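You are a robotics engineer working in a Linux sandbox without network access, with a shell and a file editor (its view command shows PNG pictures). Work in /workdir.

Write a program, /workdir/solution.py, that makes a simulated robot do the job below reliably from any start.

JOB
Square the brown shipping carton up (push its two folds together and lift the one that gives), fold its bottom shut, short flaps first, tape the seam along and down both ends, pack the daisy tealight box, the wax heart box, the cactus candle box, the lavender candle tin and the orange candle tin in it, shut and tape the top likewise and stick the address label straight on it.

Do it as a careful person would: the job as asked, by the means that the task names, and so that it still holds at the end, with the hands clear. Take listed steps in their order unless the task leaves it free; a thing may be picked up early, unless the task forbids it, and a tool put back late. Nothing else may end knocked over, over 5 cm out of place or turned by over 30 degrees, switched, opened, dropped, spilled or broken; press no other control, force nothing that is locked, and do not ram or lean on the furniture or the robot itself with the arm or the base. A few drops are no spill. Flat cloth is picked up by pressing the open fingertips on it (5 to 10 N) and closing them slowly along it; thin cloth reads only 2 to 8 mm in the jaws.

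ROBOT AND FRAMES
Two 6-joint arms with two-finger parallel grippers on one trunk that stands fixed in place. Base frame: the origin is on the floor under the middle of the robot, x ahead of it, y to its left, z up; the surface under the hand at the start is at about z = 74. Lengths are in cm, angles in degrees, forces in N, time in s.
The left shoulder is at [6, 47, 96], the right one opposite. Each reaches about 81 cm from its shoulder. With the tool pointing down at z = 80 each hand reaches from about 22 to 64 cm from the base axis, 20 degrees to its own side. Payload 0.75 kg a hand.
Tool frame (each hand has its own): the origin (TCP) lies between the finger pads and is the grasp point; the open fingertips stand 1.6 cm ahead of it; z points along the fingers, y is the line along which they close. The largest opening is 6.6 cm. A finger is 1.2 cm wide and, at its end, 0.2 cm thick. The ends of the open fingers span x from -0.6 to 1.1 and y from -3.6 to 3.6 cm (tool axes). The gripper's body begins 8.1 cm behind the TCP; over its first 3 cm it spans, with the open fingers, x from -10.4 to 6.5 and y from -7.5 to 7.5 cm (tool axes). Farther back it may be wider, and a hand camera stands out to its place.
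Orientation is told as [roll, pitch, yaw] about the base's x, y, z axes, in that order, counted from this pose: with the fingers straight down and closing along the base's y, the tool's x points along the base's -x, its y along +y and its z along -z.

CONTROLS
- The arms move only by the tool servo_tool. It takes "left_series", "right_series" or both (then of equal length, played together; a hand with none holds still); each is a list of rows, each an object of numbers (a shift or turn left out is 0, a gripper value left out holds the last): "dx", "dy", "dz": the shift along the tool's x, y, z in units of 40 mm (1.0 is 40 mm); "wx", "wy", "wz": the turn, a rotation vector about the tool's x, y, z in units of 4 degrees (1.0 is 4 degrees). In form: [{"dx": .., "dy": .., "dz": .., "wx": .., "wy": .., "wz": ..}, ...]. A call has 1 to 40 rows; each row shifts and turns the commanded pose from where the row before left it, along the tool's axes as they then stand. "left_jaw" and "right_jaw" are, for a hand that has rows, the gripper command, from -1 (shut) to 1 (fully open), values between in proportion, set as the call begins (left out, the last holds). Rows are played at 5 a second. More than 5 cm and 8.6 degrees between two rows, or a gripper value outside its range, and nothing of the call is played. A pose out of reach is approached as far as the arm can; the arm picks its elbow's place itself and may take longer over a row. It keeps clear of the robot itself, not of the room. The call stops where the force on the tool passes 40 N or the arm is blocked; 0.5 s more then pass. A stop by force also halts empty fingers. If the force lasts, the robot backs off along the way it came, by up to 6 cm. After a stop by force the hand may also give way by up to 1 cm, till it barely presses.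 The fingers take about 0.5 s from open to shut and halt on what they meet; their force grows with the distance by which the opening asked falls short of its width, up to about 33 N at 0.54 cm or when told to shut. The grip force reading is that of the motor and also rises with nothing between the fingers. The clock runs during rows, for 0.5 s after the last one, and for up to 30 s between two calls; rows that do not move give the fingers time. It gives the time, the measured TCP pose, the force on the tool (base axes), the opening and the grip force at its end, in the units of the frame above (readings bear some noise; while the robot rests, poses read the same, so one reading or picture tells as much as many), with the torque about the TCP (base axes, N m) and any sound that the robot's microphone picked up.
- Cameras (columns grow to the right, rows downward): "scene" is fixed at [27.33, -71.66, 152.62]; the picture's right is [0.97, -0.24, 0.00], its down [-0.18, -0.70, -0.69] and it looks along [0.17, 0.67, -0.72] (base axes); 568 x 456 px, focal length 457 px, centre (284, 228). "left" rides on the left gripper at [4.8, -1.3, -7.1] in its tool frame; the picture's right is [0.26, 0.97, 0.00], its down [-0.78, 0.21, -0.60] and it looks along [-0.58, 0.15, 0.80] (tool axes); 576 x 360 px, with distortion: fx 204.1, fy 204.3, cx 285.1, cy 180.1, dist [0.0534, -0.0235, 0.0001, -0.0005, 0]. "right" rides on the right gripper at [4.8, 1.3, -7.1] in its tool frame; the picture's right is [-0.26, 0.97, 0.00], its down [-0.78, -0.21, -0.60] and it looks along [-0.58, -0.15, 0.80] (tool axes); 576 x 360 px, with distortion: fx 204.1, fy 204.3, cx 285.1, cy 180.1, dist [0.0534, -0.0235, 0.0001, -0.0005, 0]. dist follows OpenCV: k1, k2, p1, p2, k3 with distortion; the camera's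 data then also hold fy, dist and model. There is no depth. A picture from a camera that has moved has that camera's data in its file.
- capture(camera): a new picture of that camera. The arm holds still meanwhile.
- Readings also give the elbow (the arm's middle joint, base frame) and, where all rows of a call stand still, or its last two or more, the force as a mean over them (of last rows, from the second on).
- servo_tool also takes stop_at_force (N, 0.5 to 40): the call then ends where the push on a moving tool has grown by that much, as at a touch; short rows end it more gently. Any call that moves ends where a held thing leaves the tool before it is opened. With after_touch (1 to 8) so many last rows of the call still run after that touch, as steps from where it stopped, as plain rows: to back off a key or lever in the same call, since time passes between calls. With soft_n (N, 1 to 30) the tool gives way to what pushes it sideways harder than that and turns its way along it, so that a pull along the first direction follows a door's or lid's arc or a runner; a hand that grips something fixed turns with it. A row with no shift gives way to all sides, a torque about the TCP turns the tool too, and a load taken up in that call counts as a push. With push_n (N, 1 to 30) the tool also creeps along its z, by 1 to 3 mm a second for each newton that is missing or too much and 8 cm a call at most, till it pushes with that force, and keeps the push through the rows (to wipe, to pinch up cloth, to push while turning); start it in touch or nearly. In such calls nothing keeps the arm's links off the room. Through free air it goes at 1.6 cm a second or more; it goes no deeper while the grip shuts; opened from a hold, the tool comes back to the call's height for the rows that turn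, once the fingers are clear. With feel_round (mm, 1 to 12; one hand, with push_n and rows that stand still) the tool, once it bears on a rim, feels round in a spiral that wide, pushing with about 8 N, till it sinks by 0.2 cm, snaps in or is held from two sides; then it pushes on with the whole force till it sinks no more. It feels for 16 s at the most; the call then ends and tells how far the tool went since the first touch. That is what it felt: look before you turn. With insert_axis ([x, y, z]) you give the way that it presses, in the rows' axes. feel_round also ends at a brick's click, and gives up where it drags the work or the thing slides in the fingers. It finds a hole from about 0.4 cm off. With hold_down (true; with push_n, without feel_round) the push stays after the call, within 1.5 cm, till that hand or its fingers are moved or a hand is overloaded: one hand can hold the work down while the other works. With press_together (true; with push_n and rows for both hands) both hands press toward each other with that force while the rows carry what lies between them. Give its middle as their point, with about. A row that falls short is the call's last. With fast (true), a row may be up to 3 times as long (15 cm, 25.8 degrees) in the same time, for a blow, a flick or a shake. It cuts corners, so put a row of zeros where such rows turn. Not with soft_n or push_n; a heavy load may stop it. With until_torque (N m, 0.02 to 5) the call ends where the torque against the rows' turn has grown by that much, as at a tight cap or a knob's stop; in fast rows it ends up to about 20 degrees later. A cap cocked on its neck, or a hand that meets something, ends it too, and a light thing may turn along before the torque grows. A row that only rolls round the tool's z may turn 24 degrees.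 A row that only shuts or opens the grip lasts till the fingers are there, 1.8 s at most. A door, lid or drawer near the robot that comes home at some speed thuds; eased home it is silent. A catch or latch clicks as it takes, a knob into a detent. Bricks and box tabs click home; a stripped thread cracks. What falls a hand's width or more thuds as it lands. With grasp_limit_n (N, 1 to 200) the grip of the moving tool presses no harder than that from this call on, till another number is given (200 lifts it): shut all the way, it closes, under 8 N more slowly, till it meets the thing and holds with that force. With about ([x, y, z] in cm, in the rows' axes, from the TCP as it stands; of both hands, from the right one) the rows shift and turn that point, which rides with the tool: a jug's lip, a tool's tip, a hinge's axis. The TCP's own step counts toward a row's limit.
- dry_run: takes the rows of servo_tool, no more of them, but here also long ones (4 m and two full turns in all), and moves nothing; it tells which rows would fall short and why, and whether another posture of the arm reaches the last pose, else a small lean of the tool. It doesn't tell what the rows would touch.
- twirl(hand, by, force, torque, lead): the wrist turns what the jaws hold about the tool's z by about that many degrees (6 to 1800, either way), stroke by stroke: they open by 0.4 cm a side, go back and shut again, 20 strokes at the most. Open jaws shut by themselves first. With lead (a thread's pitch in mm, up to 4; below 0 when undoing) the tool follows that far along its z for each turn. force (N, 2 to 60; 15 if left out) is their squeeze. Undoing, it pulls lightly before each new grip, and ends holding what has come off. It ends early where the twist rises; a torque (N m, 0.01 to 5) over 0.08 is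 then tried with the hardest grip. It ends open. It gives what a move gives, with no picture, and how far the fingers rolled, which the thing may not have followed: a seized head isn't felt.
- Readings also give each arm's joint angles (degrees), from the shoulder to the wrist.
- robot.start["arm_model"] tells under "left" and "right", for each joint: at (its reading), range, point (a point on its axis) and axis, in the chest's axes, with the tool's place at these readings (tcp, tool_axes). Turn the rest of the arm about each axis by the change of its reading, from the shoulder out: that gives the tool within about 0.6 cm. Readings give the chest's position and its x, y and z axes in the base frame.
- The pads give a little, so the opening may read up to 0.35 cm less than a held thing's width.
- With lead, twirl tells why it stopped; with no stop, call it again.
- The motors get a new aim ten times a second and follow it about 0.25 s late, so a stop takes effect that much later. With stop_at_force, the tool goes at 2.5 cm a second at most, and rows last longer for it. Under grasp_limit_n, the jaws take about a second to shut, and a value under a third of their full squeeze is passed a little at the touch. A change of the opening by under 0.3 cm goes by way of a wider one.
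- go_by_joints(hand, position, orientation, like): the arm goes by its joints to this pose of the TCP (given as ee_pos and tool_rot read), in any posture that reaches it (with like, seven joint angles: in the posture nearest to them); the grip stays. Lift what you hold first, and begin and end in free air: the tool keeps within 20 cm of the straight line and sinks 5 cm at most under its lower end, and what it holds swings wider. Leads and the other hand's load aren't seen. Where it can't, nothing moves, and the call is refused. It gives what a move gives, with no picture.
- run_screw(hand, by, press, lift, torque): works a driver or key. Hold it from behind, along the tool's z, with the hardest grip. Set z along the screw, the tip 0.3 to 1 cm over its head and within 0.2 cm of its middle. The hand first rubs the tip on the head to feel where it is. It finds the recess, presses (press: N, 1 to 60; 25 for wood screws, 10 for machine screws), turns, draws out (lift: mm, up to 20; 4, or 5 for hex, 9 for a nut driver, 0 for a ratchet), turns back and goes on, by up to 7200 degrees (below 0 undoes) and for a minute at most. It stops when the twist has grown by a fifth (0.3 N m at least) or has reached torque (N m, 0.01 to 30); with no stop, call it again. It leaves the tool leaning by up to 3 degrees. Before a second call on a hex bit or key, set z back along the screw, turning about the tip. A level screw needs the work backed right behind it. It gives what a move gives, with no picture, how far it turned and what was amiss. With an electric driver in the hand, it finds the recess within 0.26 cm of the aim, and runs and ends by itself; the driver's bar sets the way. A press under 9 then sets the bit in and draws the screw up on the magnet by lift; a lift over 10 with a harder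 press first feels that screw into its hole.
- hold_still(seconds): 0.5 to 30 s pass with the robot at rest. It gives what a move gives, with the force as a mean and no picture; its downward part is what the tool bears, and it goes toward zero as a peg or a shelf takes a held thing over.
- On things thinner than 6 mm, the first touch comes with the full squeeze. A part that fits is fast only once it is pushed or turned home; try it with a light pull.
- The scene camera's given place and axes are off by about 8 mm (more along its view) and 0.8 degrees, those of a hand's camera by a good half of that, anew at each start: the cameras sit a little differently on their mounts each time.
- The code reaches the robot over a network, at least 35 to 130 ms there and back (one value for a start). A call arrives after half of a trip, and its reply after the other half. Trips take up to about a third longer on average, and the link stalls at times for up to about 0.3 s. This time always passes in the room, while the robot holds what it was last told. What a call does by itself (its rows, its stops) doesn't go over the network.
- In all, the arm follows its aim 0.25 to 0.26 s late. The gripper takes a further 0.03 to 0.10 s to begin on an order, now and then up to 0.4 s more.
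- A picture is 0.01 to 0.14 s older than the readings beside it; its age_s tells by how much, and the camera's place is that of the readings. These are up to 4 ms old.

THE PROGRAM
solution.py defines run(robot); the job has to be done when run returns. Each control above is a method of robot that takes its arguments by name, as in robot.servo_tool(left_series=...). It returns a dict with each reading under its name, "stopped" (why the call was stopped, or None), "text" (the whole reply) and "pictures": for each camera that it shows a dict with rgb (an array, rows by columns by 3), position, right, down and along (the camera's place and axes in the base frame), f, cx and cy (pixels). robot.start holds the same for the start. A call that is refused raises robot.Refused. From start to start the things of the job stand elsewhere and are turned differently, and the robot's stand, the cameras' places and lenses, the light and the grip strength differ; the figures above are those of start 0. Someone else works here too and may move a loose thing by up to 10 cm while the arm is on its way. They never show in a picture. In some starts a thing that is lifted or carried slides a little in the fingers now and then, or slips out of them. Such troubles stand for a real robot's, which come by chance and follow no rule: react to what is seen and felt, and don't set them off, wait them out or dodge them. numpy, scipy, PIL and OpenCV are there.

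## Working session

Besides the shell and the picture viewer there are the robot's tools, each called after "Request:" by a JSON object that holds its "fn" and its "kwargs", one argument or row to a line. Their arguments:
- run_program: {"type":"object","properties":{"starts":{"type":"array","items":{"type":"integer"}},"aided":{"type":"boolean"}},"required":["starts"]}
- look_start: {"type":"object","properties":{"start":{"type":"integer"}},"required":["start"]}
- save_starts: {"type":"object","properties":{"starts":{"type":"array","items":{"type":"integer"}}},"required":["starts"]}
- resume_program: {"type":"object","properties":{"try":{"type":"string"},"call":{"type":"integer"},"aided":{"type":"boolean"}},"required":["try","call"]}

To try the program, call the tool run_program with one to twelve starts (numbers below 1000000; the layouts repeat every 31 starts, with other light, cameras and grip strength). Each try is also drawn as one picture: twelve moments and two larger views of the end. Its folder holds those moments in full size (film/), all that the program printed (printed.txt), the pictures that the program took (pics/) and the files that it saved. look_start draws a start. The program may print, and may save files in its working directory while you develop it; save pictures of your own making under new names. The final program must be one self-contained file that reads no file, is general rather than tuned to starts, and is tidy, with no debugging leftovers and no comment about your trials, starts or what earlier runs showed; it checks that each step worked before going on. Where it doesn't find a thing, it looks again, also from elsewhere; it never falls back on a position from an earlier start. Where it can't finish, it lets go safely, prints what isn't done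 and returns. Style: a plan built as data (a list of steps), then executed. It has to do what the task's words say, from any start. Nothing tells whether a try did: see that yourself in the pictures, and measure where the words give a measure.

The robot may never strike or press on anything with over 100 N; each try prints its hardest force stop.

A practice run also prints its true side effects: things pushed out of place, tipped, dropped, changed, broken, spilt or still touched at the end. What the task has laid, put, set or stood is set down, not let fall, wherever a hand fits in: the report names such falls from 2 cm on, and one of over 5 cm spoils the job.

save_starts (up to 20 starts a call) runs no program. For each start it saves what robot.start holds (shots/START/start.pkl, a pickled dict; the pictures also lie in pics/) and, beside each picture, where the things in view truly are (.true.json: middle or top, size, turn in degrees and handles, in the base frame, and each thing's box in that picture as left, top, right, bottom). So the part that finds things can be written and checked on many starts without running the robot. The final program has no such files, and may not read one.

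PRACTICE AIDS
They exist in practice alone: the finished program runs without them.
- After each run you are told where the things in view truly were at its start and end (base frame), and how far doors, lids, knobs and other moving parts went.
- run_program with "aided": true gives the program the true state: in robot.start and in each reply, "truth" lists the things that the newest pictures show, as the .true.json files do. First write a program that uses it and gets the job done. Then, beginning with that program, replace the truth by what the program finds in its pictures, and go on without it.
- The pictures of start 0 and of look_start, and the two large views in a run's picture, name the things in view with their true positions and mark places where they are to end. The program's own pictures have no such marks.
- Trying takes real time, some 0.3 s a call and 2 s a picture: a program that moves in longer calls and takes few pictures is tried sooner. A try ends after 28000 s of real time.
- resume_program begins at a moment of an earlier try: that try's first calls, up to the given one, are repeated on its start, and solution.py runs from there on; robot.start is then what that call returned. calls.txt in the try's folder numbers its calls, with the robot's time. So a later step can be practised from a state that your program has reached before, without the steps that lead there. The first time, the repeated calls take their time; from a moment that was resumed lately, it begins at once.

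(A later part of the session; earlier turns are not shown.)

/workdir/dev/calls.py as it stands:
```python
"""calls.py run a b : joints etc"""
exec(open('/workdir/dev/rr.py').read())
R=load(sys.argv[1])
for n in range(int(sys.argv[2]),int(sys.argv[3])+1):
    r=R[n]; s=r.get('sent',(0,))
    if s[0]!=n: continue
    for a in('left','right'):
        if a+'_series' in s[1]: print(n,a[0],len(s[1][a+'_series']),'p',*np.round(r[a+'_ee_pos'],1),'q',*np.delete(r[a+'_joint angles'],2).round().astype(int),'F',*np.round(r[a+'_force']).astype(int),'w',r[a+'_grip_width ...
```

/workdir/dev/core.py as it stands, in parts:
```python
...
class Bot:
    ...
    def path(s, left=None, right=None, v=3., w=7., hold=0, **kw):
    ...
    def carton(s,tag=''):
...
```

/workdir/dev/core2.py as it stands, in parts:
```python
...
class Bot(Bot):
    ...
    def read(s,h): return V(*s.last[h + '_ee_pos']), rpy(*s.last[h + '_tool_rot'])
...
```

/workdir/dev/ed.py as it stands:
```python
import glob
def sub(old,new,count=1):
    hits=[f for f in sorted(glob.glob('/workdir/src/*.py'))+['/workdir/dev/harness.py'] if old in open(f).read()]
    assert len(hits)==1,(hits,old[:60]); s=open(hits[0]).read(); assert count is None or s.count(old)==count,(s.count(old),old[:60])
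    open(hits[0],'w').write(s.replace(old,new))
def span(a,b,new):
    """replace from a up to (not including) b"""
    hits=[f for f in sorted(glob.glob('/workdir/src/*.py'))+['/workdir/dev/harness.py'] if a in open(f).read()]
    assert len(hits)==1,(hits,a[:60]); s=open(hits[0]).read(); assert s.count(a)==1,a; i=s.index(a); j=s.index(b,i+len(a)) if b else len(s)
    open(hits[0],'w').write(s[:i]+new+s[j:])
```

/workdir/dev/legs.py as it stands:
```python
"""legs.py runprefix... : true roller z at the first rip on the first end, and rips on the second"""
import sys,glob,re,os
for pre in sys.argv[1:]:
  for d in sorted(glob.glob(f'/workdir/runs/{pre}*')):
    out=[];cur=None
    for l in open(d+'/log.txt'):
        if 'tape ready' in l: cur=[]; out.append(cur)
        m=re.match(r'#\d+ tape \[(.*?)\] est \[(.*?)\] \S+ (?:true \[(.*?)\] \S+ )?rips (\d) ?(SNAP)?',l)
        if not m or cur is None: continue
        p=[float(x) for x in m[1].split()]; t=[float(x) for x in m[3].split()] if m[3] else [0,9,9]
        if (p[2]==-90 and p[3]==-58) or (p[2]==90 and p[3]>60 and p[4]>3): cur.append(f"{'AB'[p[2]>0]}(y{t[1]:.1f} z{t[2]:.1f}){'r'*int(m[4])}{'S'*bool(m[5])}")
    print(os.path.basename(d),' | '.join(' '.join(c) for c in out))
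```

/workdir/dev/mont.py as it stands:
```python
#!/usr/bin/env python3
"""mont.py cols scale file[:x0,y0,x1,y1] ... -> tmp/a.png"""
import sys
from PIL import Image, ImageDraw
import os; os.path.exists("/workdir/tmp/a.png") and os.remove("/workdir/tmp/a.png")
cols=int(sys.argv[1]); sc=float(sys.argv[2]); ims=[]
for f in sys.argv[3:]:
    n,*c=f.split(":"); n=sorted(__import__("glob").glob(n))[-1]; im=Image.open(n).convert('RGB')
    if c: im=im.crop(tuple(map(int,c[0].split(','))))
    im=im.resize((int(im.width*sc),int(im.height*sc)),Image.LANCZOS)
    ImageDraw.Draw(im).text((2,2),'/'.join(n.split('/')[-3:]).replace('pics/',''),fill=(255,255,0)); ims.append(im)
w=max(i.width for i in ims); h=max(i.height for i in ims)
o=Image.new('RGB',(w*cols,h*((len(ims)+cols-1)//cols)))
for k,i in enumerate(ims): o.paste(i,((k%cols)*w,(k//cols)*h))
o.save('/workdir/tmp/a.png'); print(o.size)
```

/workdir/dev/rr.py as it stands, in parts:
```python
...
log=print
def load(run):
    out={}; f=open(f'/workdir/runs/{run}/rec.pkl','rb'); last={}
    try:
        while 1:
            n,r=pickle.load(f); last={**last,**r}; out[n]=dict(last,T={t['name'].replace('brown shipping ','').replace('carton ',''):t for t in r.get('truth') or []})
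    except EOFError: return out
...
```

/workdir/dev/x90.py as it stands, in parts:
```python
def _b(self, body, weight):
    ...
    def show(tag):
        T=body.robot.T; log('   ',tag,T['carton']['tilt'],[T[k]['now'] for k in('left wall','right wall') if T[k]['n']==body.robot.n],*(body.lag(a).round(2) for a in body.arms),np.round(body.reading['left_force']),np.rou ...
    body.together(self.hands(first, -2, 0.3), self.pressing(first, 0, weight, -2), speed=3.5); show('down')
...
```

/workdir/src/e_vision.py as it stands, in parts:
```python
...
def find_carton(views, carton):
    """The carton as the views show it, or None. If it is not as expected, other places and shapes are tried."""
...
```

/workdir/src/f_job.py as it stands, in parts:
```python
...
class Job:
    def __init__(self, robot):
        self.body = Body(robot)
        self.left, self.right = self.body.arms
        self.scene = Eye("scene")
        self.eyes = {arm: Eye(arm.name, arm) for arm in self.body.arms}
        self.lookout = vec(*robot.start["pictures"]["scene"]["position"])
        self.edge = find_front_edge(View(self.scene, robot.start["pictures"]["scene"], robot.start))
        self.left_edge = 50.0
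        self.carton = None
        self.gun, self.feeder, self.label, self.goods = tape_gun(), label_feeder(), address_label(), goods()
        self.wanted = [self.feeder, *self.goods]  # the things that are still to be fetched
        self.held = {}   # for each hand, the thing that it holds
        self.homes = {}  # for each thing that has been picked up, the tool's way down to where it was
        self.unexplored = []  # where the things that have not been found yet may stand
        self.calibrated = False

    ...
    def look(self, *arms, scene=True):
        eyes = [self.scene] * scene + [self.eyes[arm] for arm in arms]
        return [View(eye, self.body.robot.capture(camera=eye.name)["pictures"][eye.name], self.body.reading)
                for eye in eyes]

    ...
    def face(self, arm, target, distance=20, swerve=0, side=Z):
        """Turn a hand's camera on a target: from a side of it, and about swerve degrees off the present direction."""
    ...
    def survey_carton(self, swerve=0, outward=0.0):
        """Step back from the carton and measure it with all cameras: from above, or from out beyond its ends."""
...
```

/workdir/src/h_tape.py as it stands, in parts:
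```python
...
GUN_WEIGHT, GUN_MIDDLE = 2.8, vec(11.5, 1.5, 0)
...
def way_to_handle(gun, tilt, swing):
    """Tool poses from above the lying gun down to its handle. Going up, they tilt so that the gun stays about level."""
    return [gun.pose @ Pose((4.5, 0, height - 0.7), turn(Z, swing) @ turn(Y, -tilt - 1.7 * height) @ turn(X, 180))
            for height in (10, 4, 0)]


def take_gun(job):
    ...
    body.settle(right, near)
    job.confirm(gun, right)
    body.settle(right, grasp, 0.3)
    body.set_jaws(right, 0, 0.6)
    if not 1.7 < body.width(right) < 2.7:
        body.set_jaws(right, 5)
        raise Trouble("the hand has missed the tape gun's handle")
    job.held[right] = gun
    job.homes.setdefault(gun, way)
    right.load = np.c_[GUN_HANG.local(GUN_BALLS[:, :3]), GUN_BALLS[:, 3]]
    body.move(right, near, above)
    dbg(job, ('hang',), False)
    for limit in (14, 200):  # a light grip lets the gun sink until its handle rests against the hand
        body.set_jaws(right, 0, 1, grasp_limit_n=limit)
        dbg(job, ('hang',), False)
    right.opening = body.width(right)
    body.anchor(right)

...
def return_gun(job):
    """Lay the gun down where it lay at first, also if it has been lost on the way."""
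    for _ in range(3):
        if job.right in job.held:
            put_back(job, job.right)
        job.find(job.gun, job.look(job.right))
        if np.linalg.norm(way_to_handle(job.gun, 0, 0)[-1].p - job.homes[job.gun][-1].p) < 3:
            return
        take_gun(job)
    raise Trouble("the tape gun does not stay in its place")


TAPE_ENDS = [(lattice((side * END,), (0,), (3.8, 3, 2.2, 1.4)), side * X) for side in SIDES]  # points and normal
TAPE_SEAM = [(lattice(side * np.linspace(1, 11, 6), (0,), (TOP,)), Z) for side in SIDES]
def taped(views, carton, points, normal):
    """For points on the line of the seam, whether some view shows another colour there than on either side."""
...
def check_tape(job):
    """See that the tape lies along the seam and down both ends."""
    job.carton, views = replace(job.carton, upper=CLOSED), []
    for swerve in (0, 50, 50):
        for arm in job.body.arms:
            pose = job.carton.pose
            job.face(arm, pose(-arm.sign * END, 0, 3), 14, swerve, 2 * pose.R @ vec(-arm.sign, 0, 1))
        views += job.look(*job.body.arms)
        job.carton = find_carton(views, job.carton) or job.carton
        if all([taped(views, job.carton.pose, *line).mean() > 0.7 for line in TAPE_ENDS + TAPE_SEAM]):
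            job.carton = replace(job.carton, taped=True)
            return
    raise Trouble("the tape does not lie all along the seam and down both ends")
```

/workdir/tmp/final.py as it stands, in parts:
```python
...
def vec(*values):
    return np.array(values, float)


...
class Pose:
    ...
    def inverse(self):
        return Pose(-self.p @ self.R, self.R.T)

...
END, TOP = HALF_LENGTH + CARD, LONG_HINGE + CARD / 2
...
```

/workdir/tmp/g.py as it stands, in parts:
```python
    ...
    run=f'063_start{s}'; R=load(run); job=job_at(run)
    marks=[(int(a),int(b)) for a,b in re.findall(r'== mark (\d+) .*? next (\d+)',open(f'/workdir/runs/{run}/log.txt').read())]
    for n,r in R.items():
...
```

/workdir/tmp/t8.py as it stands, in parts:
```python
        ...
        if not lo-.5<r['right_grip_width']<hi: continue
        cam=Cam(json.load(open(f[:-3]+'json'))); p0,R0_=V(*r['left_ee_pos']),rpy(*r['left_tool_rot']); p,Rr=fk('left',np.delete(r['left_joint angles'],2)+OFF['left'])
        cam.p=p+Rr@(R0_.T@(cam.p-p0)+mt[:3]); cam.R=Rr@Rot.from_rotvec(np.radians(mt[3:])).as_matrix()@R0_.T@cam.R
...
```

```bash
cd /workdir && dev/tr 096; python3 dev/legs.py 096
```

```text
#### runs/096_start121
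FINISHED
wall 1433 cpu 77
#### runs/096_start122
FINISHED
wall 1417 cpu 66
#### runs/096_start123
  [191 t=436.4 step 9:] #194 !!TROUBLE a move ended early: stopped in row 6 (right hand): the held thing left the tool; the commanded pose is now the measured one return_gun/put_back/travel/play d=[-0 -1.2 0] dyaw=0 tilt 90 lW 89 rW 8
  [315 t=690.7 step 13:] #324 !!TROUBLE the daisy tealight box has been moved pack/hand_over/shift_good/pick_up/confirm d=[-0.1 -0.6 -0] dyaw=0 tilt 90 lW 89 B:90,?,?,? T:0,0,-48,-51
  [500 t=1018.8 step 17:] #511 !!TROUBLE a move ended early: stopped in row 6 (left hand): the held thing left the tool; the commanded pose is now the measured one pack/hand_over/shift_good/pick_up/move/stroke/play d=[0 -0.6 -0] dyaw=0 
FINISHED
wall 1635 cpu 83
#### runs/096_start124
  [349 t=735.8 step 15:] #370 !!TROUBLE the cactus candle box has been moved pack/pick_up/confirm d=[0.2 -0.3 -0] dyaw=-1 tilt 90 lW 88 B:90,?,90,90 T:0,?,-45,-51
FINISHED
wall 1448 cpu 72
#### runs/096_start125
  [231 t=509.8 step 9:] #234 !!TROUBLE a move ended early: stopped in row 7 (right hand): the held thing left the tool; the commanded pose is now the measured one return_gun/put_back/move/stroke/play d=[-0.1 -0.5 0] dyaw=0 tilt 90 lW 
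  [351 t=743.5 step 13:] #374 !!TROUBLE the daisy tealight box has been moved pack/pick_up/confirm d=[-0.2 -0.1 -0] dyaw=-1 tilt 90 lW 88 B:90,?,90,90 T:0,?,-48,?
  [659 t=1330.8 step 21:]  TEXT 699 ['heard: snap, rip']
FINISHED
wall 1678 cpu 89
#### runs/096_start126
  [539 t=1078.5 step 21:]  TEXT 580 ['heard: snap, rip, snap, rip']
  [589 t=1187.4 step 23:] #606 !!TROUBLE the tape does not lie all along the seam and down both ends check_tape d=[-0.5 -0.2 -0] dyaw=-1 tilt 90 lW 90 rW 90 B:?,?,?,? T:90,90,90,90
  [688 t=1375.9 step 23:] #705 !!TROUBLE the tape does not lie all along the seam and down both ends check_tape d=[-0.5 -0.1 -0] dyaw=0 tilt 90 lW 90 rW 90 B:?,?,?,? T:90,90,90,90
  [786 t=1563.3 step 23:] #803 !!TROUBLE the tape does not lie all along the seam and down both ends check_tape d=[-0.5 -0.1 -0] dyaw=-1 tilt 90 lW 90 rW 90 B:?,?,?,? T:90,90,90,90
  [836 t=1644.9 step 21:]  TEXT 876 ['heard: snap, rip, snap, rip']
  [885 t=1752.5 step 23:] #902 !!TROUBLE the tape does not lie all along the seam and down both ends check_tape d=[-0.5 -0.2 -0] dyaw=0 tilt 90 lW 90 rW 90 B:?,?,?,? T:90,90,90,90
FAILED check the top's tape
wall 2181 cpu 95
#### runs/096_start150
FINISHED
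wall 1455 cpu 68
#### runs/096_start151
  [90 t=187.6 step 4:] #98 !!TROUBLE a move ended early: stopped in row 8 (left hand) square_up/<genexpr>/buckle/together/stroke/play d=[0.4 0.3 0] dyaw=0 tilt 0 lW 2 B:0,?,?,0 T:0,?,0,0
  [606 t=1225.3 step 21:]  TEXT 645 ['heard: snap, rip, snap, rip']
FINISHED
wall 1573 cpu 79
096_start121 A(y-0.1 z0.7)r B(y-0.5 z2.4)r B(y-0.5 z1.1)r | A(y0.0 z1.1)r B(y0.0 z2.1)r B(y0.5 z0.9)r
096_start122 A(y-0.6 z1.1)r B(y-0.7 z1.8)r B(y-0.8 z0.9)r | A(y-0.6 z1.1)r B(y-0.7 z1.5)r B(y-0.9 z0.1)r
096_start123 A(y-0.6 z0.9)r B(y-1.2 z1.8)r B(y-1.2 z1.1)r | A(y-0.7 z1.0)r B(y-1.2 z1.5)r B(y-1.3 z0.0)r
096_start124 A(y-0.2 z1.0)r B(y-0.6 z2.1)r B(y-0.7 z1.2) B(y-0.8 z1.1)r | A(y-0.4 z1.0)r B(y-0.9 z2.2)r B(y-0.7 z0.6)r
096_start125 A(y0.2 z0.5)r B(y-0.5 z2.3)r B(y-0.2 z0.9)r | A(y0.2 z0.9)r B(y-1.3 z0.2)r B(y-1.1 z-0.9)rS
096_start126 A(y-0.2 z0.9)r B(y-1.1 z1.8)r B(y-1.3 z1.2)r | A(y-0.2 z0.9)r B(y-0.6 z1.8)r B(y-0.7 z0.3)r | A(y-0.2 z0.9)r B(y-0.8 z1.7)r B(y-1.2 z0.3)r | A(y-0.2 z1.0)r B(y-0.6 z2.0)r B(y-0.7 z0.6)r | A(y-0.1 z1.1)r B(y-0.8 z1.6)r B(y-0.8 z0.1)r
096_start150 A(y-0.2 z1.1)r B(y-0.6 z2.5)r B(y-0.6 z1.0)r | A(y-0.4 z1.1)r B(y-1.0 z1.9)r B(y-0.9 z0.7)r
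096_start151 A(y0.0 z0.6)r B(y-0.1 z2.0)r B(y-0.2 z0.9)r | A(y-0.1 z0.6)r B(y0.7 z1.6)r B(y0.8 z0.0)r
```

```bash
cd /workdir && dev/sp 096_start126 589 607 | cut -c1-200; cd runs/096_start126; ls c59* c60[0-6]* | grep png | tr '\n' ' '; python3 /workdir/dev/mont.py 3 0.8 $(ls $PWD/c59*.png $PWD/c60[0-5]*.png | head -9)
```

```text
== mark 589 t=1187.4 cpu=64 next 23: check the top's tape
 carton 0 [40 -17.1] 132 0 [90 90 90 90] 0.06 0.83
 taped [0.32 0 0 0.33 0.32 0.32]
 taped [0 0 0 0 0.09 0.12]
 carton 0 [40 -17.1] 132 0 [90 90 90 90] 0.04 0.86
 taped [0.32 0 0 0.33 0.32 0.32]
 taped [0 0 0 0.06 0.08 0.16]
 carton 0 [40 -17.1] 132 0 [90 90 90 90] 0.03 0.86
 taped [0.23 0 0 0.07 0.1 0.16]
#606 !!TROUBLE the tape does not lie all along the seam and down both ends check_tape d=[-0.5 -0.2 -0] dyaw=-1 tilt 90 lW 90 rW 90 B:?,?,?,? T:90,90,9
 carton 0 [40 -17.2] 132 0 [90 90 54 56] 0.06 0.74
 find tape g [37.2 -58] -1 [0.09 0.1 0.62] 0.98 1.0
 find label [59.3 8.5] -11 [0.04 0.03 0.43] 0.8 1.0
 carton 0 [40.1 -17.3] 131 0 [90 90 58 57] 0.05 0.69
 carton 15 [40.1 -17.3] 131 0 [90 90 58 57] 0.05 0.69
 flaps [1.5 0.2] [-32, -32, -32, -32] [0, 0, 0, 0]
 carton 0 [40 -17] 132 0 [90 90 60 57] 0.07 0.65
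 carton 15 [40 -17] 132 0 [90 90 60 57] 0.07 0.65
c593_s.png c594_l.png c595_r.png c598_s.png c599_l.png c600_r.png c603_s.png c604_l.png c605_r.png c606_s.png (1380, 1092)
```

View /workdir/tmp/a.png

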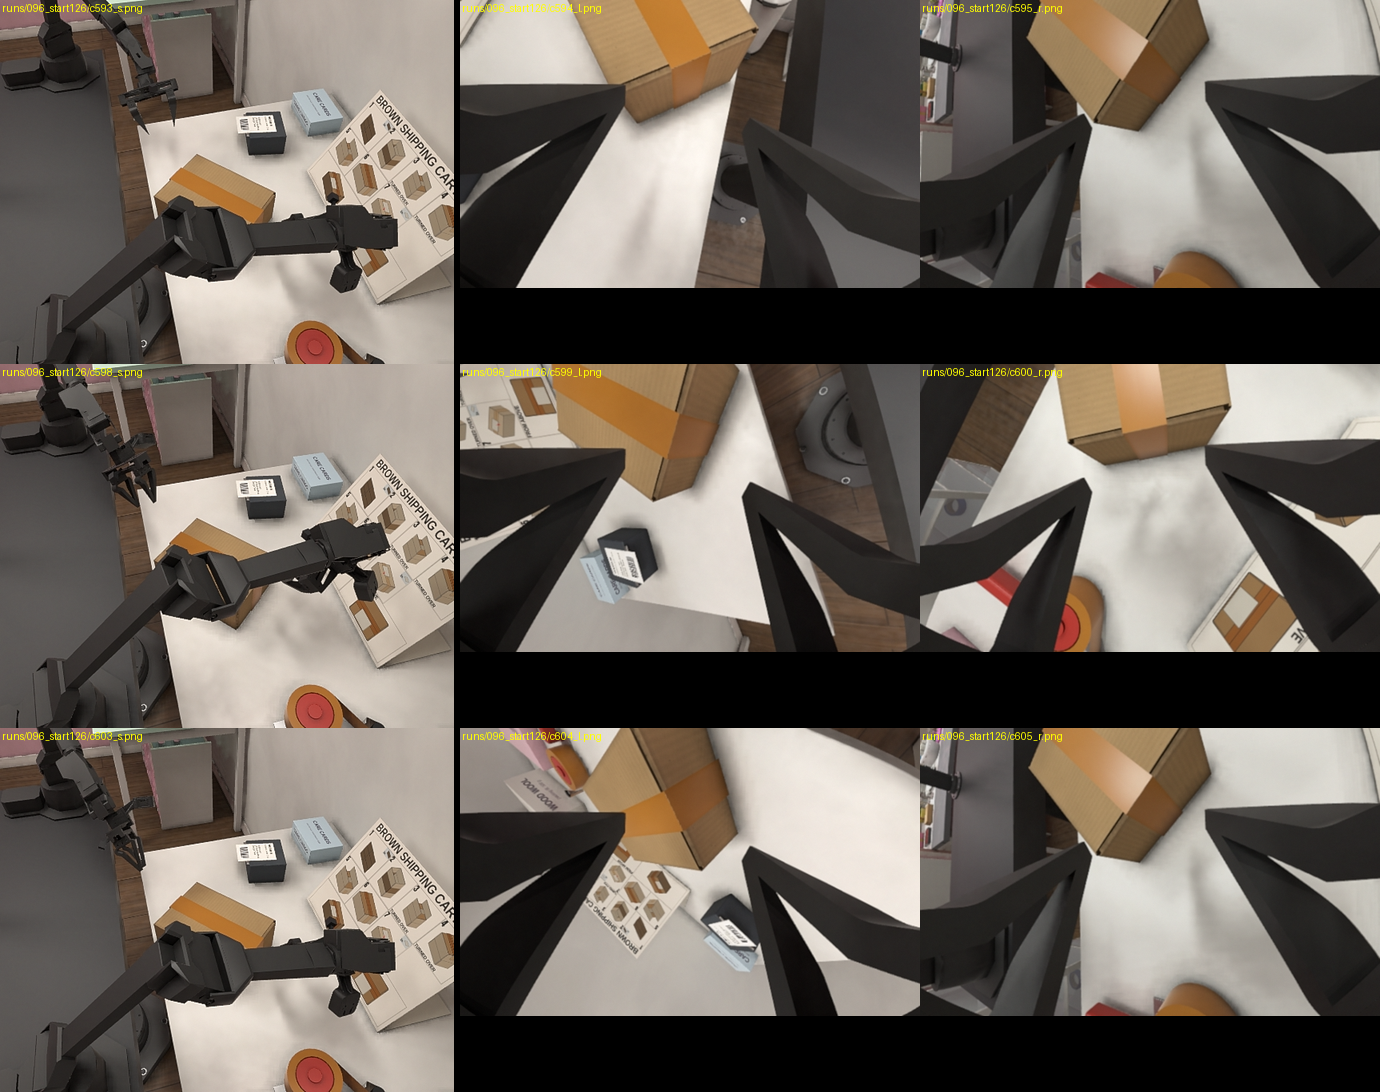

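```bash
cd /workdir && cat > tmp/e.py <<'E'
exec(open('/workdir/dev/ed.py').read())
sub('''    for swerve in (0, 50, 50):
        for arm in job.body.arms:
            pose = job.carton.pose
            job.face(arm, pose(-arm.sign * END, 0, 3), 14, swerve, 2 * pose.R @ vec(-arm.sign, 0, 1))
        views += job.look(*job.body.arms)
        job.carton = find_carton(views, job.carton) or job.carton
        if all([taped(views, job.carton.pose, *line).mean() > 0.7 for line in TAPE_ENDS + TAPE_SEAM]):
''','''    for aside in (0, 0.6, -0.6):
        views += job.survey_carton()
        pose = job.carton.pose
        for arm in job.body.arms:
            job.face(arm, pose(-arm.sign * END, 0, 3), 14, side=2 * pose.R @ vec(-arm.sign, aside, 1))
        views += job.look(*job.body.arms, scene=False)
        if all(taped(views, pose, *line).mean() > 0.7 for line in TAPE_ENDS + TAPE_SEAM):
''')
E
python3 tmp/e.py; dev/sp 096_start151 88 128 | cut -c1-170 | grep -v " find\| carton 0"; python3 dev/calls.py 096_start151 94 98; dev/sp 096_start123 191 222 | cut -c1-170| grep -v " carton 0"; dev/sp 096_start125 231 262 | cut -c1-170| grep "tape g\|mark\|hang"
```

```text
== mark 90 t=187.6 cpu=13 next 4: square the carton up
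 ease 0.64
#98 !!TROUBLE a move ended early: stopped in row 8 (left hand) square_up/<genexpr>/buckle/together/stroke/play d=[0.4 0.3 0] dyaw=-0 tilt 0 lW 2 B:0,?
 squaring place 0.0 0.8 [0 0] 0
 state lW 2 B:0,?,0,0 T:0,?,0,?
== mark 116 t=233.8 cpu=17 next 3: lay the flat carton within reach
 squaring place 0.0 0.8 [0 0] 0
 state lW 2 B:0,?,0,0 T:0,?,0,0
== mark 121 t=241.9 cpu=18 next 4: square the carton up
 ease -0.18
 popped [0.1 0 0] [0.4 0.3 0.6]
96 l 10 p 33.3 2.4 75.0 q 52 40 108 117 21 -51 F -10 16 22 w 0.0
96 r 10 p 45.0 -41.0 75.6 q 9 31 108 0 42 83 F -4 2 9 w 6.59
97 l 25 p 33.3 2.4 75.0 q 52 40 108 117 21 -51 F -1 3 3 w 0.0
97 r 25 p 44.7 -39.1 76.0 q 12 30 109 0 42 87 F -7 -1 4 w 6.61
== mark 191 t=436.4 cpu=22 next 9: put the tape gun back
#194 !!TROUBLE a move ended early: stopped in row 6 (right hand): the held thing left the tool; the commanded pose is now the measured one return_gun/
 carton 15 [40.3 -16.6] 131 0 [90 90 55 55] 0.06 0.63
 find tape g [43.8 -56.3] 15 [0.07 0.07 0.41] 0.99 1.0
 find label [60.4 8] -1 [0.04 0.04 0.44] 0.83 1.0
 find daisy [45.8 20.4] 145 [0.06 0.07 1.08] 0.93 1.0
 find wax he [36.3 16.5] 92 [0.07 0.08 1.51] 0.98 1.0
 find cactus [33.8 7.4] 52 [0.1 0.11 2.6] 1.0 1.0
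 find lavend [41.4 4.6] 0 [0.04 0.06 0] 0.92 1.0
 find orange [63 19.3] 0 [0.06 0.04 0] 0.89 1.0
 find tape g [54.7 -51.5] -156 [0.22 0.25 3.66] 0.39 0.5
 find tape g [54.6 -52.4] -157 [0.22 0.18 1.8] 0.27 0.5
 find tape g [43.6 -56.4] 15 [0.08 0.06 0.38] 0.94 1.0
 gun tilt [35 0] 0.8
 find tape g [43.7 -56.4] 15 [0.1 0.06 0.4] 0.96 1.0
== mark 231 t=509.8 cpu=29 next 9: put the tape gun back
 find tape g [44.5 -58.8] 39 [0.07 0.06 0.42] 0.98 1.0
 find tape g [53 -50.9] -133 [0.17 0.13 1.57] 0.42 0.33
 find tape g [53.2 -51.3] -137 [0.22 0.18 1.56] 0.3 0.5
 find tape g [44.4 -58.9] 39 [0.08 0.07 0.39] 0.97 1.0
```

```bash
cd /workdir && cat dev/calls.py; cat > tmp/f.py <<'E'
exec(open('/workdir/dev/rr.py').read())
import re
for d in sorted(glob.glob('/workdir/runs/09[256]_*')):
    run=os.path.basename(d); t=open(d+'/log.txt').read(); R=load(run)
    for n in re.findall(r'mark (\d+) .* next 4',t):
        n=int(n); o=run+' '
        for k in (n+6,n+7,n+8):
            r=R.get(k,{})
            if 'left_force' in r: o+=f" {np.round(r['left_force'])} z{r['left_ee_pos'][2]:.1f}"
        q=np.round(np.delete(R[n+6]['left_joint angles'],2)) if 'left_force' in R[n+6] else ''
        big=max((np.linalg.norm(r[a+'_force']),k,a) for k,r in R.items() if 'left_force' in r for a in('left','right'))
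        print(re.sub(r'\. ?|  +',' ',o.replace('.]',']')),q,'| max',round(big[0]),big[1:], re.findall(r'next (\d+)',''.join(l for l in t.split('\n') if l.startswith('== mark') and int(l.split()[2])<big[1]))[-1])
E
python3 tmp/f.py | tr -s ' '
```

```text
"""calls.py run a b : joints etc"""
exec(open('/workdir/dev/rr.py').read())
R=load(sys.argv[1])
for n in range(int(sys.argv[2]),int(sys.argv[3])+1):
    r=R[n]; s=r.get('sent',(0,))
    if s[0]!=n: continue
    for a in('left','right'):
        if a+'_series' in s[1]: print(n,a[0],len(s[1][a+'_series']),'p',*np.round(r[a+'_ee_pos'],1),'q',*np.delete(r[a+'_joint angles'],2).round().astype(int),'F',*np.round(r[a+'_force']).astype(int),'w',r[a+'_grip_width'])
092_start104 [-10 14 21] z75 7 [-2 24 22] z75 7 [-0 19 20] z75 6 [ 44. 44. 98. 103. 22. -44.] | max 32 (73, 'left') 4
092_start105 [-14 14 19] z74 9 [ 8 16 19] z75 0 [11 7 17] z74 9 [ 39. 48. 84. 50. 32. -11.] | max 38 (149, 'right') 8
092_start106 [-9 16 22] z74 8 [-7 19 25] z74 8 [-7 15 21] z74 8 [ 53. 44. 101. 106. 20. -34.] | max 32 (98, 'left') 4
092_start107 [-6 3 12] z75 6 [ 7 12 17] z75 5 [ 7 5 14] z75 5 [41. 56. 66. 39. 31. 17.] | max 29 (209, 'right') 11
092_start108 [-11 12 18] z75 8 [ 6 13 19] z75 8 [ 6 7 17] z75 8 [ 38. 45. 90. 62. 25. -12.] | max 33 (157, 'left') 8
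092_start109 [-16 14 20] z75 2 [10 15 18] z75 2 [ 5 11 16] z75 1 [39. 52. 77. 48. 36. -5.] | max 30 (134, 'right') 8
092_start110 [-11 9 15] z76 1 [ 7 10 18] z76 2 [ 6 5 14] z76 1 [41. 53. 73. 48. 29. 8.] | max 29 (152, 'left') 6
092_start94 [-8 8 16] z75 8 [ 8 10 17] z75 7 [ 6 6 17] z75 7 [43. 44. 93. 65. 18. -7.] | max 28 (613, 'right') 21
095_start109 [-13 12 18] z75 2 [ 8 13 19] z75 2 [ 7 9 16] z75 1 [39. 51. 77. 48. 36. -5.] | max 29 (242, 'left') 12
095_start111 [-10 13 21] z75 0 [ 8 7 19] z75 0 [ 5 6 15] z75 0 [50. 49. 82. 44. 21. 12.] | max 27 (172, 'right') 8
095_start112 [-15 15 21] z75 2 [-2 19 21] z75 1 [ 5 7 17] z75 1 [ 35. 43. 100. 79. 28. -23.] | max 31 (219, 'right') 11
095_start113 [-3 4 14] z75 4 [ 1 10 19] z75 4 [ 1 6 18] z75 4 [53. 48. 87. 65. 23. 10.] | max 31 (259, 'right') 11
095_start114 [-12 12 17] z76 0 [ 9 7 15] z76 0 [ 9 3 13] z76 0 [46. 56. 67. 40. 28. 24.] | max 28 (546, 'left') 18
095_start115 [-9 13 21] z74 8 [-2 22 22] z74 8 [-5 19 21] z74 8 [ 38. 37. 118. 110. 29. -66.] | max 32 (84, 'left') 4
095_start117 [-13 12 20] z75 3 [ 4 14 19] z75 3 [ 3 12 19] z75 2 [ 38. 43. 97. 73. 24. -20.] | max 31 (198, 'right') 11
095_start118 [-9 13 18] z75 7 [ 6 8 18] z75 7 [ 4 5 18] z75 7 [49. 48. 85. 62. 26. 3.] | max 29 (157, 'left') 8
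096_start121 [-13 13 16] z76 0 [13 8 16] z76 0 [ 7 6 15] z76 0 [42. 52. 75. 49. 30. 5.] | max 29 (120, 'right') 5
096_start122 [-12 13 20] z75 1 [-6 17 20] z75 1 [-5 14 18] z75 0 [ 45. 48. 90. 82. 27. -11.] | max 31 (160, 'left') 8
096_start123 [-12 9 16] z75 9 [12 7 17] z75 9 [ 6 4 10] z75 8 [39. 56. 66. 43. 33. 17.] | max 33 (585, 'left') 18
096_start124 [-10 11 17] z75 4 [-0 10 19] z75 4 [ 2 3 16] z75 4 [45. 48. 89. 76. 26. -8.] | max 30 (145, 'left') 8
096_start125 [-13 13 19] z75 8 [ 2 11 19] z75 8 [ 3 5 16] z75 7 [47. 46. 90. 57. 14. 7.] | max 33 (618, 'left') 18
096_start126 [-14 19 19] z75 2 [ 4 6 17] z75 2 [ 5 -1 13] z75 2 [51. 52. 77. 55. 29. 17.] | max 33 (116, 'left') 6
096_start150 [-10 10 16] z75 7 [13 11 18] z75 7 [10 9 18] z75 7 [39. 59. 60. 44. 43. 4.] | max 29 (152, 'right') 8
096_start151 [-10 16 22] z75 0 [-1 3 3] z75 0 [-1 3 3] z75 0 [ 52. 40. 108. 117. 21. -51.] | max 30 (128, 'left') 4
096_start151 [-9 15 22] z75 0 [-4 20 23] z75 0 [-5 18 21] z75 0 [ 50. 40. 111. 119. 22. -54.] | max 30 (128, 'left') 4
```

```bash
cd /workdir && cat > tmp/e.py <<'E'
exec(open('/workdir/dev/ed.py').read())
sub('''    job.homes.setdefault(gun, way)
''','''    if gun not in job.homes:
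        job.homes[gun], job.gun_home = way, gun.pose
''')
sub('''        if np.linalg.norm(way_to_handle(job.gun, 0, 0)[-1].p - job.homes[job.gun][-1].p) < 3:
            return
''','''        astray = job.gun_home.inverse() @ job.gun.pose
        log('   astray', (astray(GUN_MIDDLE) - GUN_MIDDLE).round(1), round(astray.yaw))
        if np.linalg.norm(astray(GUN_MIDDLE) - GUN_MIDDLE) < 3.3 and abs(astray.yaw) < 18:
            return
''')
sub('''        self.unexplored = []  #''','''        self.gun_home = None  # where the tape gun lay at first
        self.unexplored = []  #''')
E
python3 tmp/e.py; dev/b TRIES=3
```

```text
(no output)
```

Request:
{"fn": "run_program", "kwargs": {
  "starts": [127,128,129,130,131,132,133,134,135,136,137,138],
  "aided": true
}}

```text
start 127: the program ran to its end; ended at 1365 s after 672 calls; force stops 0; side effects: none; picture: runs/097_start127/film.png
truly, at the start (base frame, cm): brown shipping carton middle [49.8, -2.7, 74.2], turned -79.0 degrees; daisy tealight box middle [49.2, 28.1, 75.2], turned -32.0 degrees; brown shipping carton inside top [45.4, -3.5, 82.8], turned -79.0 degrees; wax heart box middle [37.0, 28.2, 75.3], turned 90.0 degrees; cactus candle box middle [40.9, 14.6, 76.0], turned 174.0 degrees; lavender candle tin middle [52.3, 18.1, 75.9], turned -145.0 degrees; orange candle tin middle [63.7, 30.6, 75.9], turned 106.0 degrees; address label middle [64.4, 18.6, 81.5], turned -105.0 degrees; brown shipping carton left bottom flap middle [40.3, -0.9, 74.9], turned to 0.0 degrees (shut 90.0, open 0.0); brown shipping carton front bottom flap middle [40.6, -4.4, 74.2], turned to 0.0 degrees (shut 90.0, open 0.0); brown shipping carton left wall middle [49.2, 0.7, 74.9], turned to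 2.0 degrees (shut 90.0, open 0.0); brown shipping carton back bottom flap middle [43.7, -21.1, 75.2], turned to 0.0 degrees (shut 90.0, open 0.0); label feeder middle [66.9, 17.9, 77.7], turned -105.0 degrees; brown shipping carton right bottom flap middle [44.7, -24.5, 74.5], turned to -0.0 degrees (shut 90.0, open 0.0); brown shipping carton left top flap middle [58.0, 2.4, 74.9], turned to 0.0 degrees (shut 90.0, open 0.0); brown shipping carton back wall middle [52.9, -19.4, 75.2], turned to 178.0 degrees (shut 90.0, open 0.0)
truly, at the end (base frame, cm): brown shipping carton middle [46.5, -11.6, 79.2], turned -48.0 degrees; address label middle [35.8, -18.6, 84.5], turned -137.0 degrees; brown shipping carton back top flap middle [36.8, -20.4, 84.3], turned to 90.2 degrees (shut 90.0, open 0.0); brown shipping carton left top flap middle [34.8, -11.5, 83.9], turned to 90.0 degrees (shut 90.0, open 0.0); brown shipping carton back wall middle [33.6, -23.2, 79.2], turned to 90.3 degrees (shut 90.0, open 0.0); brown shipping carton front top flap middle [43.3, -14.5, 84.3], turned to 90.2 degrees (shut 90.0, open 0.0); brown shipping carton left wall middle [32.0, -8.3, 79.2], turned to 89.7 degrees (shut 90.0, open 0.0); brown shipping carton right top flap middle [45.3, -23.3, 83.9], turned to 90.0 degrees (shut 90.0, open 0.0); brown shipping carton right wall middle [48.2, -26.5, 79.2], turned to 89.7 degrees (shut 90.0, open 0.0)
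truly, parts that move: brown shipping carton left bottom flap turns from 90 (shut) to 0 (open) degrees: 0 at the start, 0 to 151.6 on the way, 89.7 at the end; brown shipping carton front bottom flap turns from 90 (shut) to 0 (open) degrees: 0 at the start, 0 to 90.5 on the way, 90 at the end; brown shipping carton left wall turns from 90 (shut) to 0 (open) degrees: 2 at the start, 2 to 135 on the way, 89.7 at the end; brown shipping carton back bottom flap turns from 90 (shut) to 0 (open) degrees: 0 at the start, 0 to 90.4 on the way, 90 at the end; brown shipping carton right bottom flap turns from 90 (shut) to 0 (open) degrees: -0 at the start, -0 to 153.5 on the way, 89.8 at the end; brown shipping carton left top flap turns from 90 (shut) to 0 (open) degrees: 0 at the start, 0 to 141.5 on the way, 90 at the end; brown shipping carton back wall turns from 90 (shut) to 0 (open) degrees: 178 at the start, 45 to 178 on the way, 90.3 at the end; brown shipping carton front top flap turns from 90 (shut) to 0 (open) degrees: 0 at the start, -85.7 to 90.3 on the way, 90.2 at the end

start 128: the program ran to its end; ended at 1352 s after 668 calls; force stops 0; side effects: none; picture: runs/097_start128/film.png
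truly, at the start (base frame, cm): brown shipping carton middle [41.4, -9.1, 74.2], turned -90.0 degrees; daisy tealight box middle [45.7, 24.0, 75.2], turned -33.0 degrees; brown shipping carton inside top [36.9, -9.0, 82.8], turned -90.0 degrees; wax heart box middle [33.9, 23.8, 75.3], turned -17.0 degrees; cactus candle box middle [36.0, 11.3, 76.0], turned -90.0 degrees; lavender candle tin middle [45.3, 10.8, 75.9], turned 19.0 degrees; orange candle tin middle [62.4, 26.5, 75.9], turned -16.0 degrees; address label middle [57.6, 14.6, 81.5], turned -102.0 degrees; brown shipping carton left bottom flap middle [32.4, -5.5, 74.9], turned to 0.0 degrees (shut 90.0, open 0.0); brown shipping carton front bottom flap middle [32.0, -9.0, 74.2], turned to 0.0 degrees (shut 90.0, open 0.0); brown shipping carton left wall middle [41.4, -5.5, 74.9], turned to 2.0 degrees (shut 90.0, open 0.0); brown shipping carton back bottom flap middle [32.0, -26.0, 75.2], turned to 0.0 degrees (shut 90.0, open 0.0); label feeder middle [60.1, 14.0, 77.7], turned -102.0 degrees; brown shipping carton right bottom flap middle [32.3, -29.5, 74.5], turned to -0.0 degrees (shut 90.0, open 0.0); brown shipping carton back wall middle [41.3, -26.0, 75.2], turned to 178.0 degrees (shut 90.0, open 0.0); brown shipping carton left top flap middle [50.4, -5.6, 74.9], turned to 0.0 degrees (shut 90.0, open 0.0)
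truly, at the end (base frame, cm): brown shipping carton middle [47.1, -11.5, 79.2], turned -49.0 degrees; address label middle [36.2, -18.4, 84.5], turned -140.0 degrees; brown shipping carton back top flap middle [37.2, -20.0, 84.3], turned to 90.2 degrees (shut 90.0, open 0.0); brown shipping carton left top flap middle [35.4, -11.2, 83.9], turned to 90.0 degrees (shut 90.0, open 0.0); brown shipping carton back wall middle [33.9, -22.8, 79.2], turned to 90.4 degrees (shut 90.0, open 0.0); brown shipping carton front top flap middle [43.8, -14.3, 84.3], turned to 90.2 degrees (shut 90.0, open 0.0); brown shipping carton left wall middle [32.6, -7.9, 79.2], turned to 89.6 degrees (shut 90.0, open 0.0); brown shipping carton right top flap middle [45.6, -23.1, 83.9], turned to 90.0 degrees (shut 90.0, open 0.0); brown shipping carton right wall middle [48.4, -26.4, 79.2], turned to 89.6 degrees (shut 90.0, open 0.0)
truly, parts that move: brown shipping carton left bottom flap turns from 90 (shut) to 0 (open) degrees: 0 at the start, 0 to 150.4 on the way, 89.7 at the end; brown shipping carton front bottom flap turns from 90 (shut) to 0 (open) degrees: 0 at the start, -0.1 to 90.3 on the way, 90 at the end; brown shipping carton left wall turns from 90 (shut) to 0 (open) degrees: 2 at the start, 2 to 135 on the way, 89.6 at the end; brown shipping carton back bottom flap turns from 90 (shut) to 0 (open) degrees: 0 at the start, -0.1 to 90.3 on the way, 90 at the end; brown shipping carton right bottom flap turns from 90 (shut) to 0 (open) degrees: -0 at the start, -0 to 152 on the way, 89.7 at the end; brown shipping carton back wall turns from 90 (shut) to 0 (open) degrees: 178 at the start, 45 to 178 on the way, 90.4 at the end; brown shipping carton left top flap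 turns from 90 (shut) to 0 (open) degrees: 0 at the start, 0 to 141.4 on the way, 90 at the end; brown shipping carton right wall turns from 90 (shut) to 0 (open) degrees: 2 at the start, 2 to 135 on the way, 89.6 at the end

start 129: the program ran to its end; ended at 1411 s after 721 calls; force stops 0; side effects: none; picture: runs/097_start129/film.png
truly, at the start (base frame, cm): daisy tealight box middle [51.1, 17.7, 75.2], turned 110.0 degrees; brown shipping carton inside top [44.7, -11.0, 82.8], turned -95.0 degrees; wax heart box middle [39.2, 19.6, 75.3], turned 85.0 degrees; cactus candle box middle [40.7, 11.1, 76.0], turned 176.0 degrees; lavender candle tin middle [32.8, -4.4, 75.9], turned -4.0 degrees; orange candle tin middle [68.5, 21.3, 75.9], turned 46.0 degrees; address label middle [62.6, 7.5, 81.5], turned -72.0 degrees; brown shipping carton left bottom flap middle [40.5, -7.1, 74.9], turned to 0.0 degrees (shut 90.0, open 0.0); brown shipping carton front bottom flap middle [39.8, -10.5, 74.2], turned to 0.0 degrees (shut 90.0, open 0.0); brown shipping carton left wall middle [49.4, -7.9, 74.9], turned to 2.0 degrees (shut 90.0, open 0.0); brown shipping carton back bottom flap middle [38.1, -27.5, 75.2], turned to 0.0 degrees (shut 90.0, open 0.0); brown shipping carton right bottom flap middle [38.2, -31.0, 74.5], turned to -0.0 degrees (shut 90.0, open 0.0); brown shipping carton back wall middle [47.5, -28.4, 75.2], turned to 178.0 degrees (shut 90.0, open 0.0); brown shipping carton left top flap middle [58.4, -8.8, 74.9], turned to 0.0 degrees (shut 90.0, open 0.0); brown shipping carton right wall middle [47.1, -31.9, 74.5], turned to 2.0 degrees (shut 90.0, open 0.0); brown shipping carton front top flap middle [58.4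, -12.3, 74.2], turned to 0.0 degrees (shut 90.0, open 0.0)
truly, at the end (base frame, cm): brown shipping carton middle [47.2, -10.8, 79.2], turned -48.0 degrees; address label middle [36.4, -17.7, 84.5], turned -138.0 degrees; brown shipping carton back top flap middle [37.4, -19.4, 84.3], turned to 90.2 degrees (shut 90.0, open 0.0); brown shipping carton left top flap middle [35.4, -10.7, 83.9], turned to 90.0 degrees (shut 90.0, open 0.0); brown shipping carton back wall middle [34.2, -22.3, 79.2], turned to 89.8 degrees (shut 90.0, open 0.0); brown shipping carton right top flap middle [45.9, -22.4, 83.9], turned to 90.0 degrees (shut 90.0, open 0.0); brown shipping carton front top flap middle [44.0, -13.7, 84.3], turned to 90.2 degrees (shut 90.0, open 0.0); brown shipping carton left wall middle [32.6, -7.5, 79.2], turned to 90.2 degrees (shut 90.0, open 0.0); brown shipping carton right wall middle [48.8, -25.7, 79.2], turned to 90.2 degrees (shut 90.0, open 0.0)
truly, parts that move: brown shipping carton left bottom flap turns from 90 (shut) to 0 (open) degrees: 0 at the start, 0 to 154.4 on the way, 89.8 at the end; brown shipping carton front bottom flap turns from 90 (shut) to 0 (open) degrees: 0 at the start, 0 to 90.6 on the way, 90.2 at the end; brown shipping carton left wall turns from 90 (shut) to 0 (open) degrees: 2 at the start, 2 to 135 on the way, 90.2 at the end; brown shipping carton back bottom flap turns from 90 (shut) to 0 (open) degrees: 0 at the start, 0 to 90.6 on the way, 90 at the end; brown shipping carton right bottom flap turns from 90 (shut) to 0 (open) degrees: -0 at the start, -0 to 151 on the way, 89.8 at the end; brown shipping carton back wall turns from 90 (shut) to 0 (open) degrees: 178 at the start, 45 to 178 on the way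, 89.8 at the end; brown shipping carton left top flap turns from 90 (shut) to 0 (open) degrees: 0 at the start, 0 to 141.2 on the way, 90 at the end; brown shipping carton right wall turns from 90 (shut) to 0 (open) degrees: 2 at the start, 2 to 135 on the way, 90.2 at the end

start 130: the program ran to its end; ended at 1383 s after 674 calls; force stops 0; side effects: none; picture: runs/097_start130/film.png
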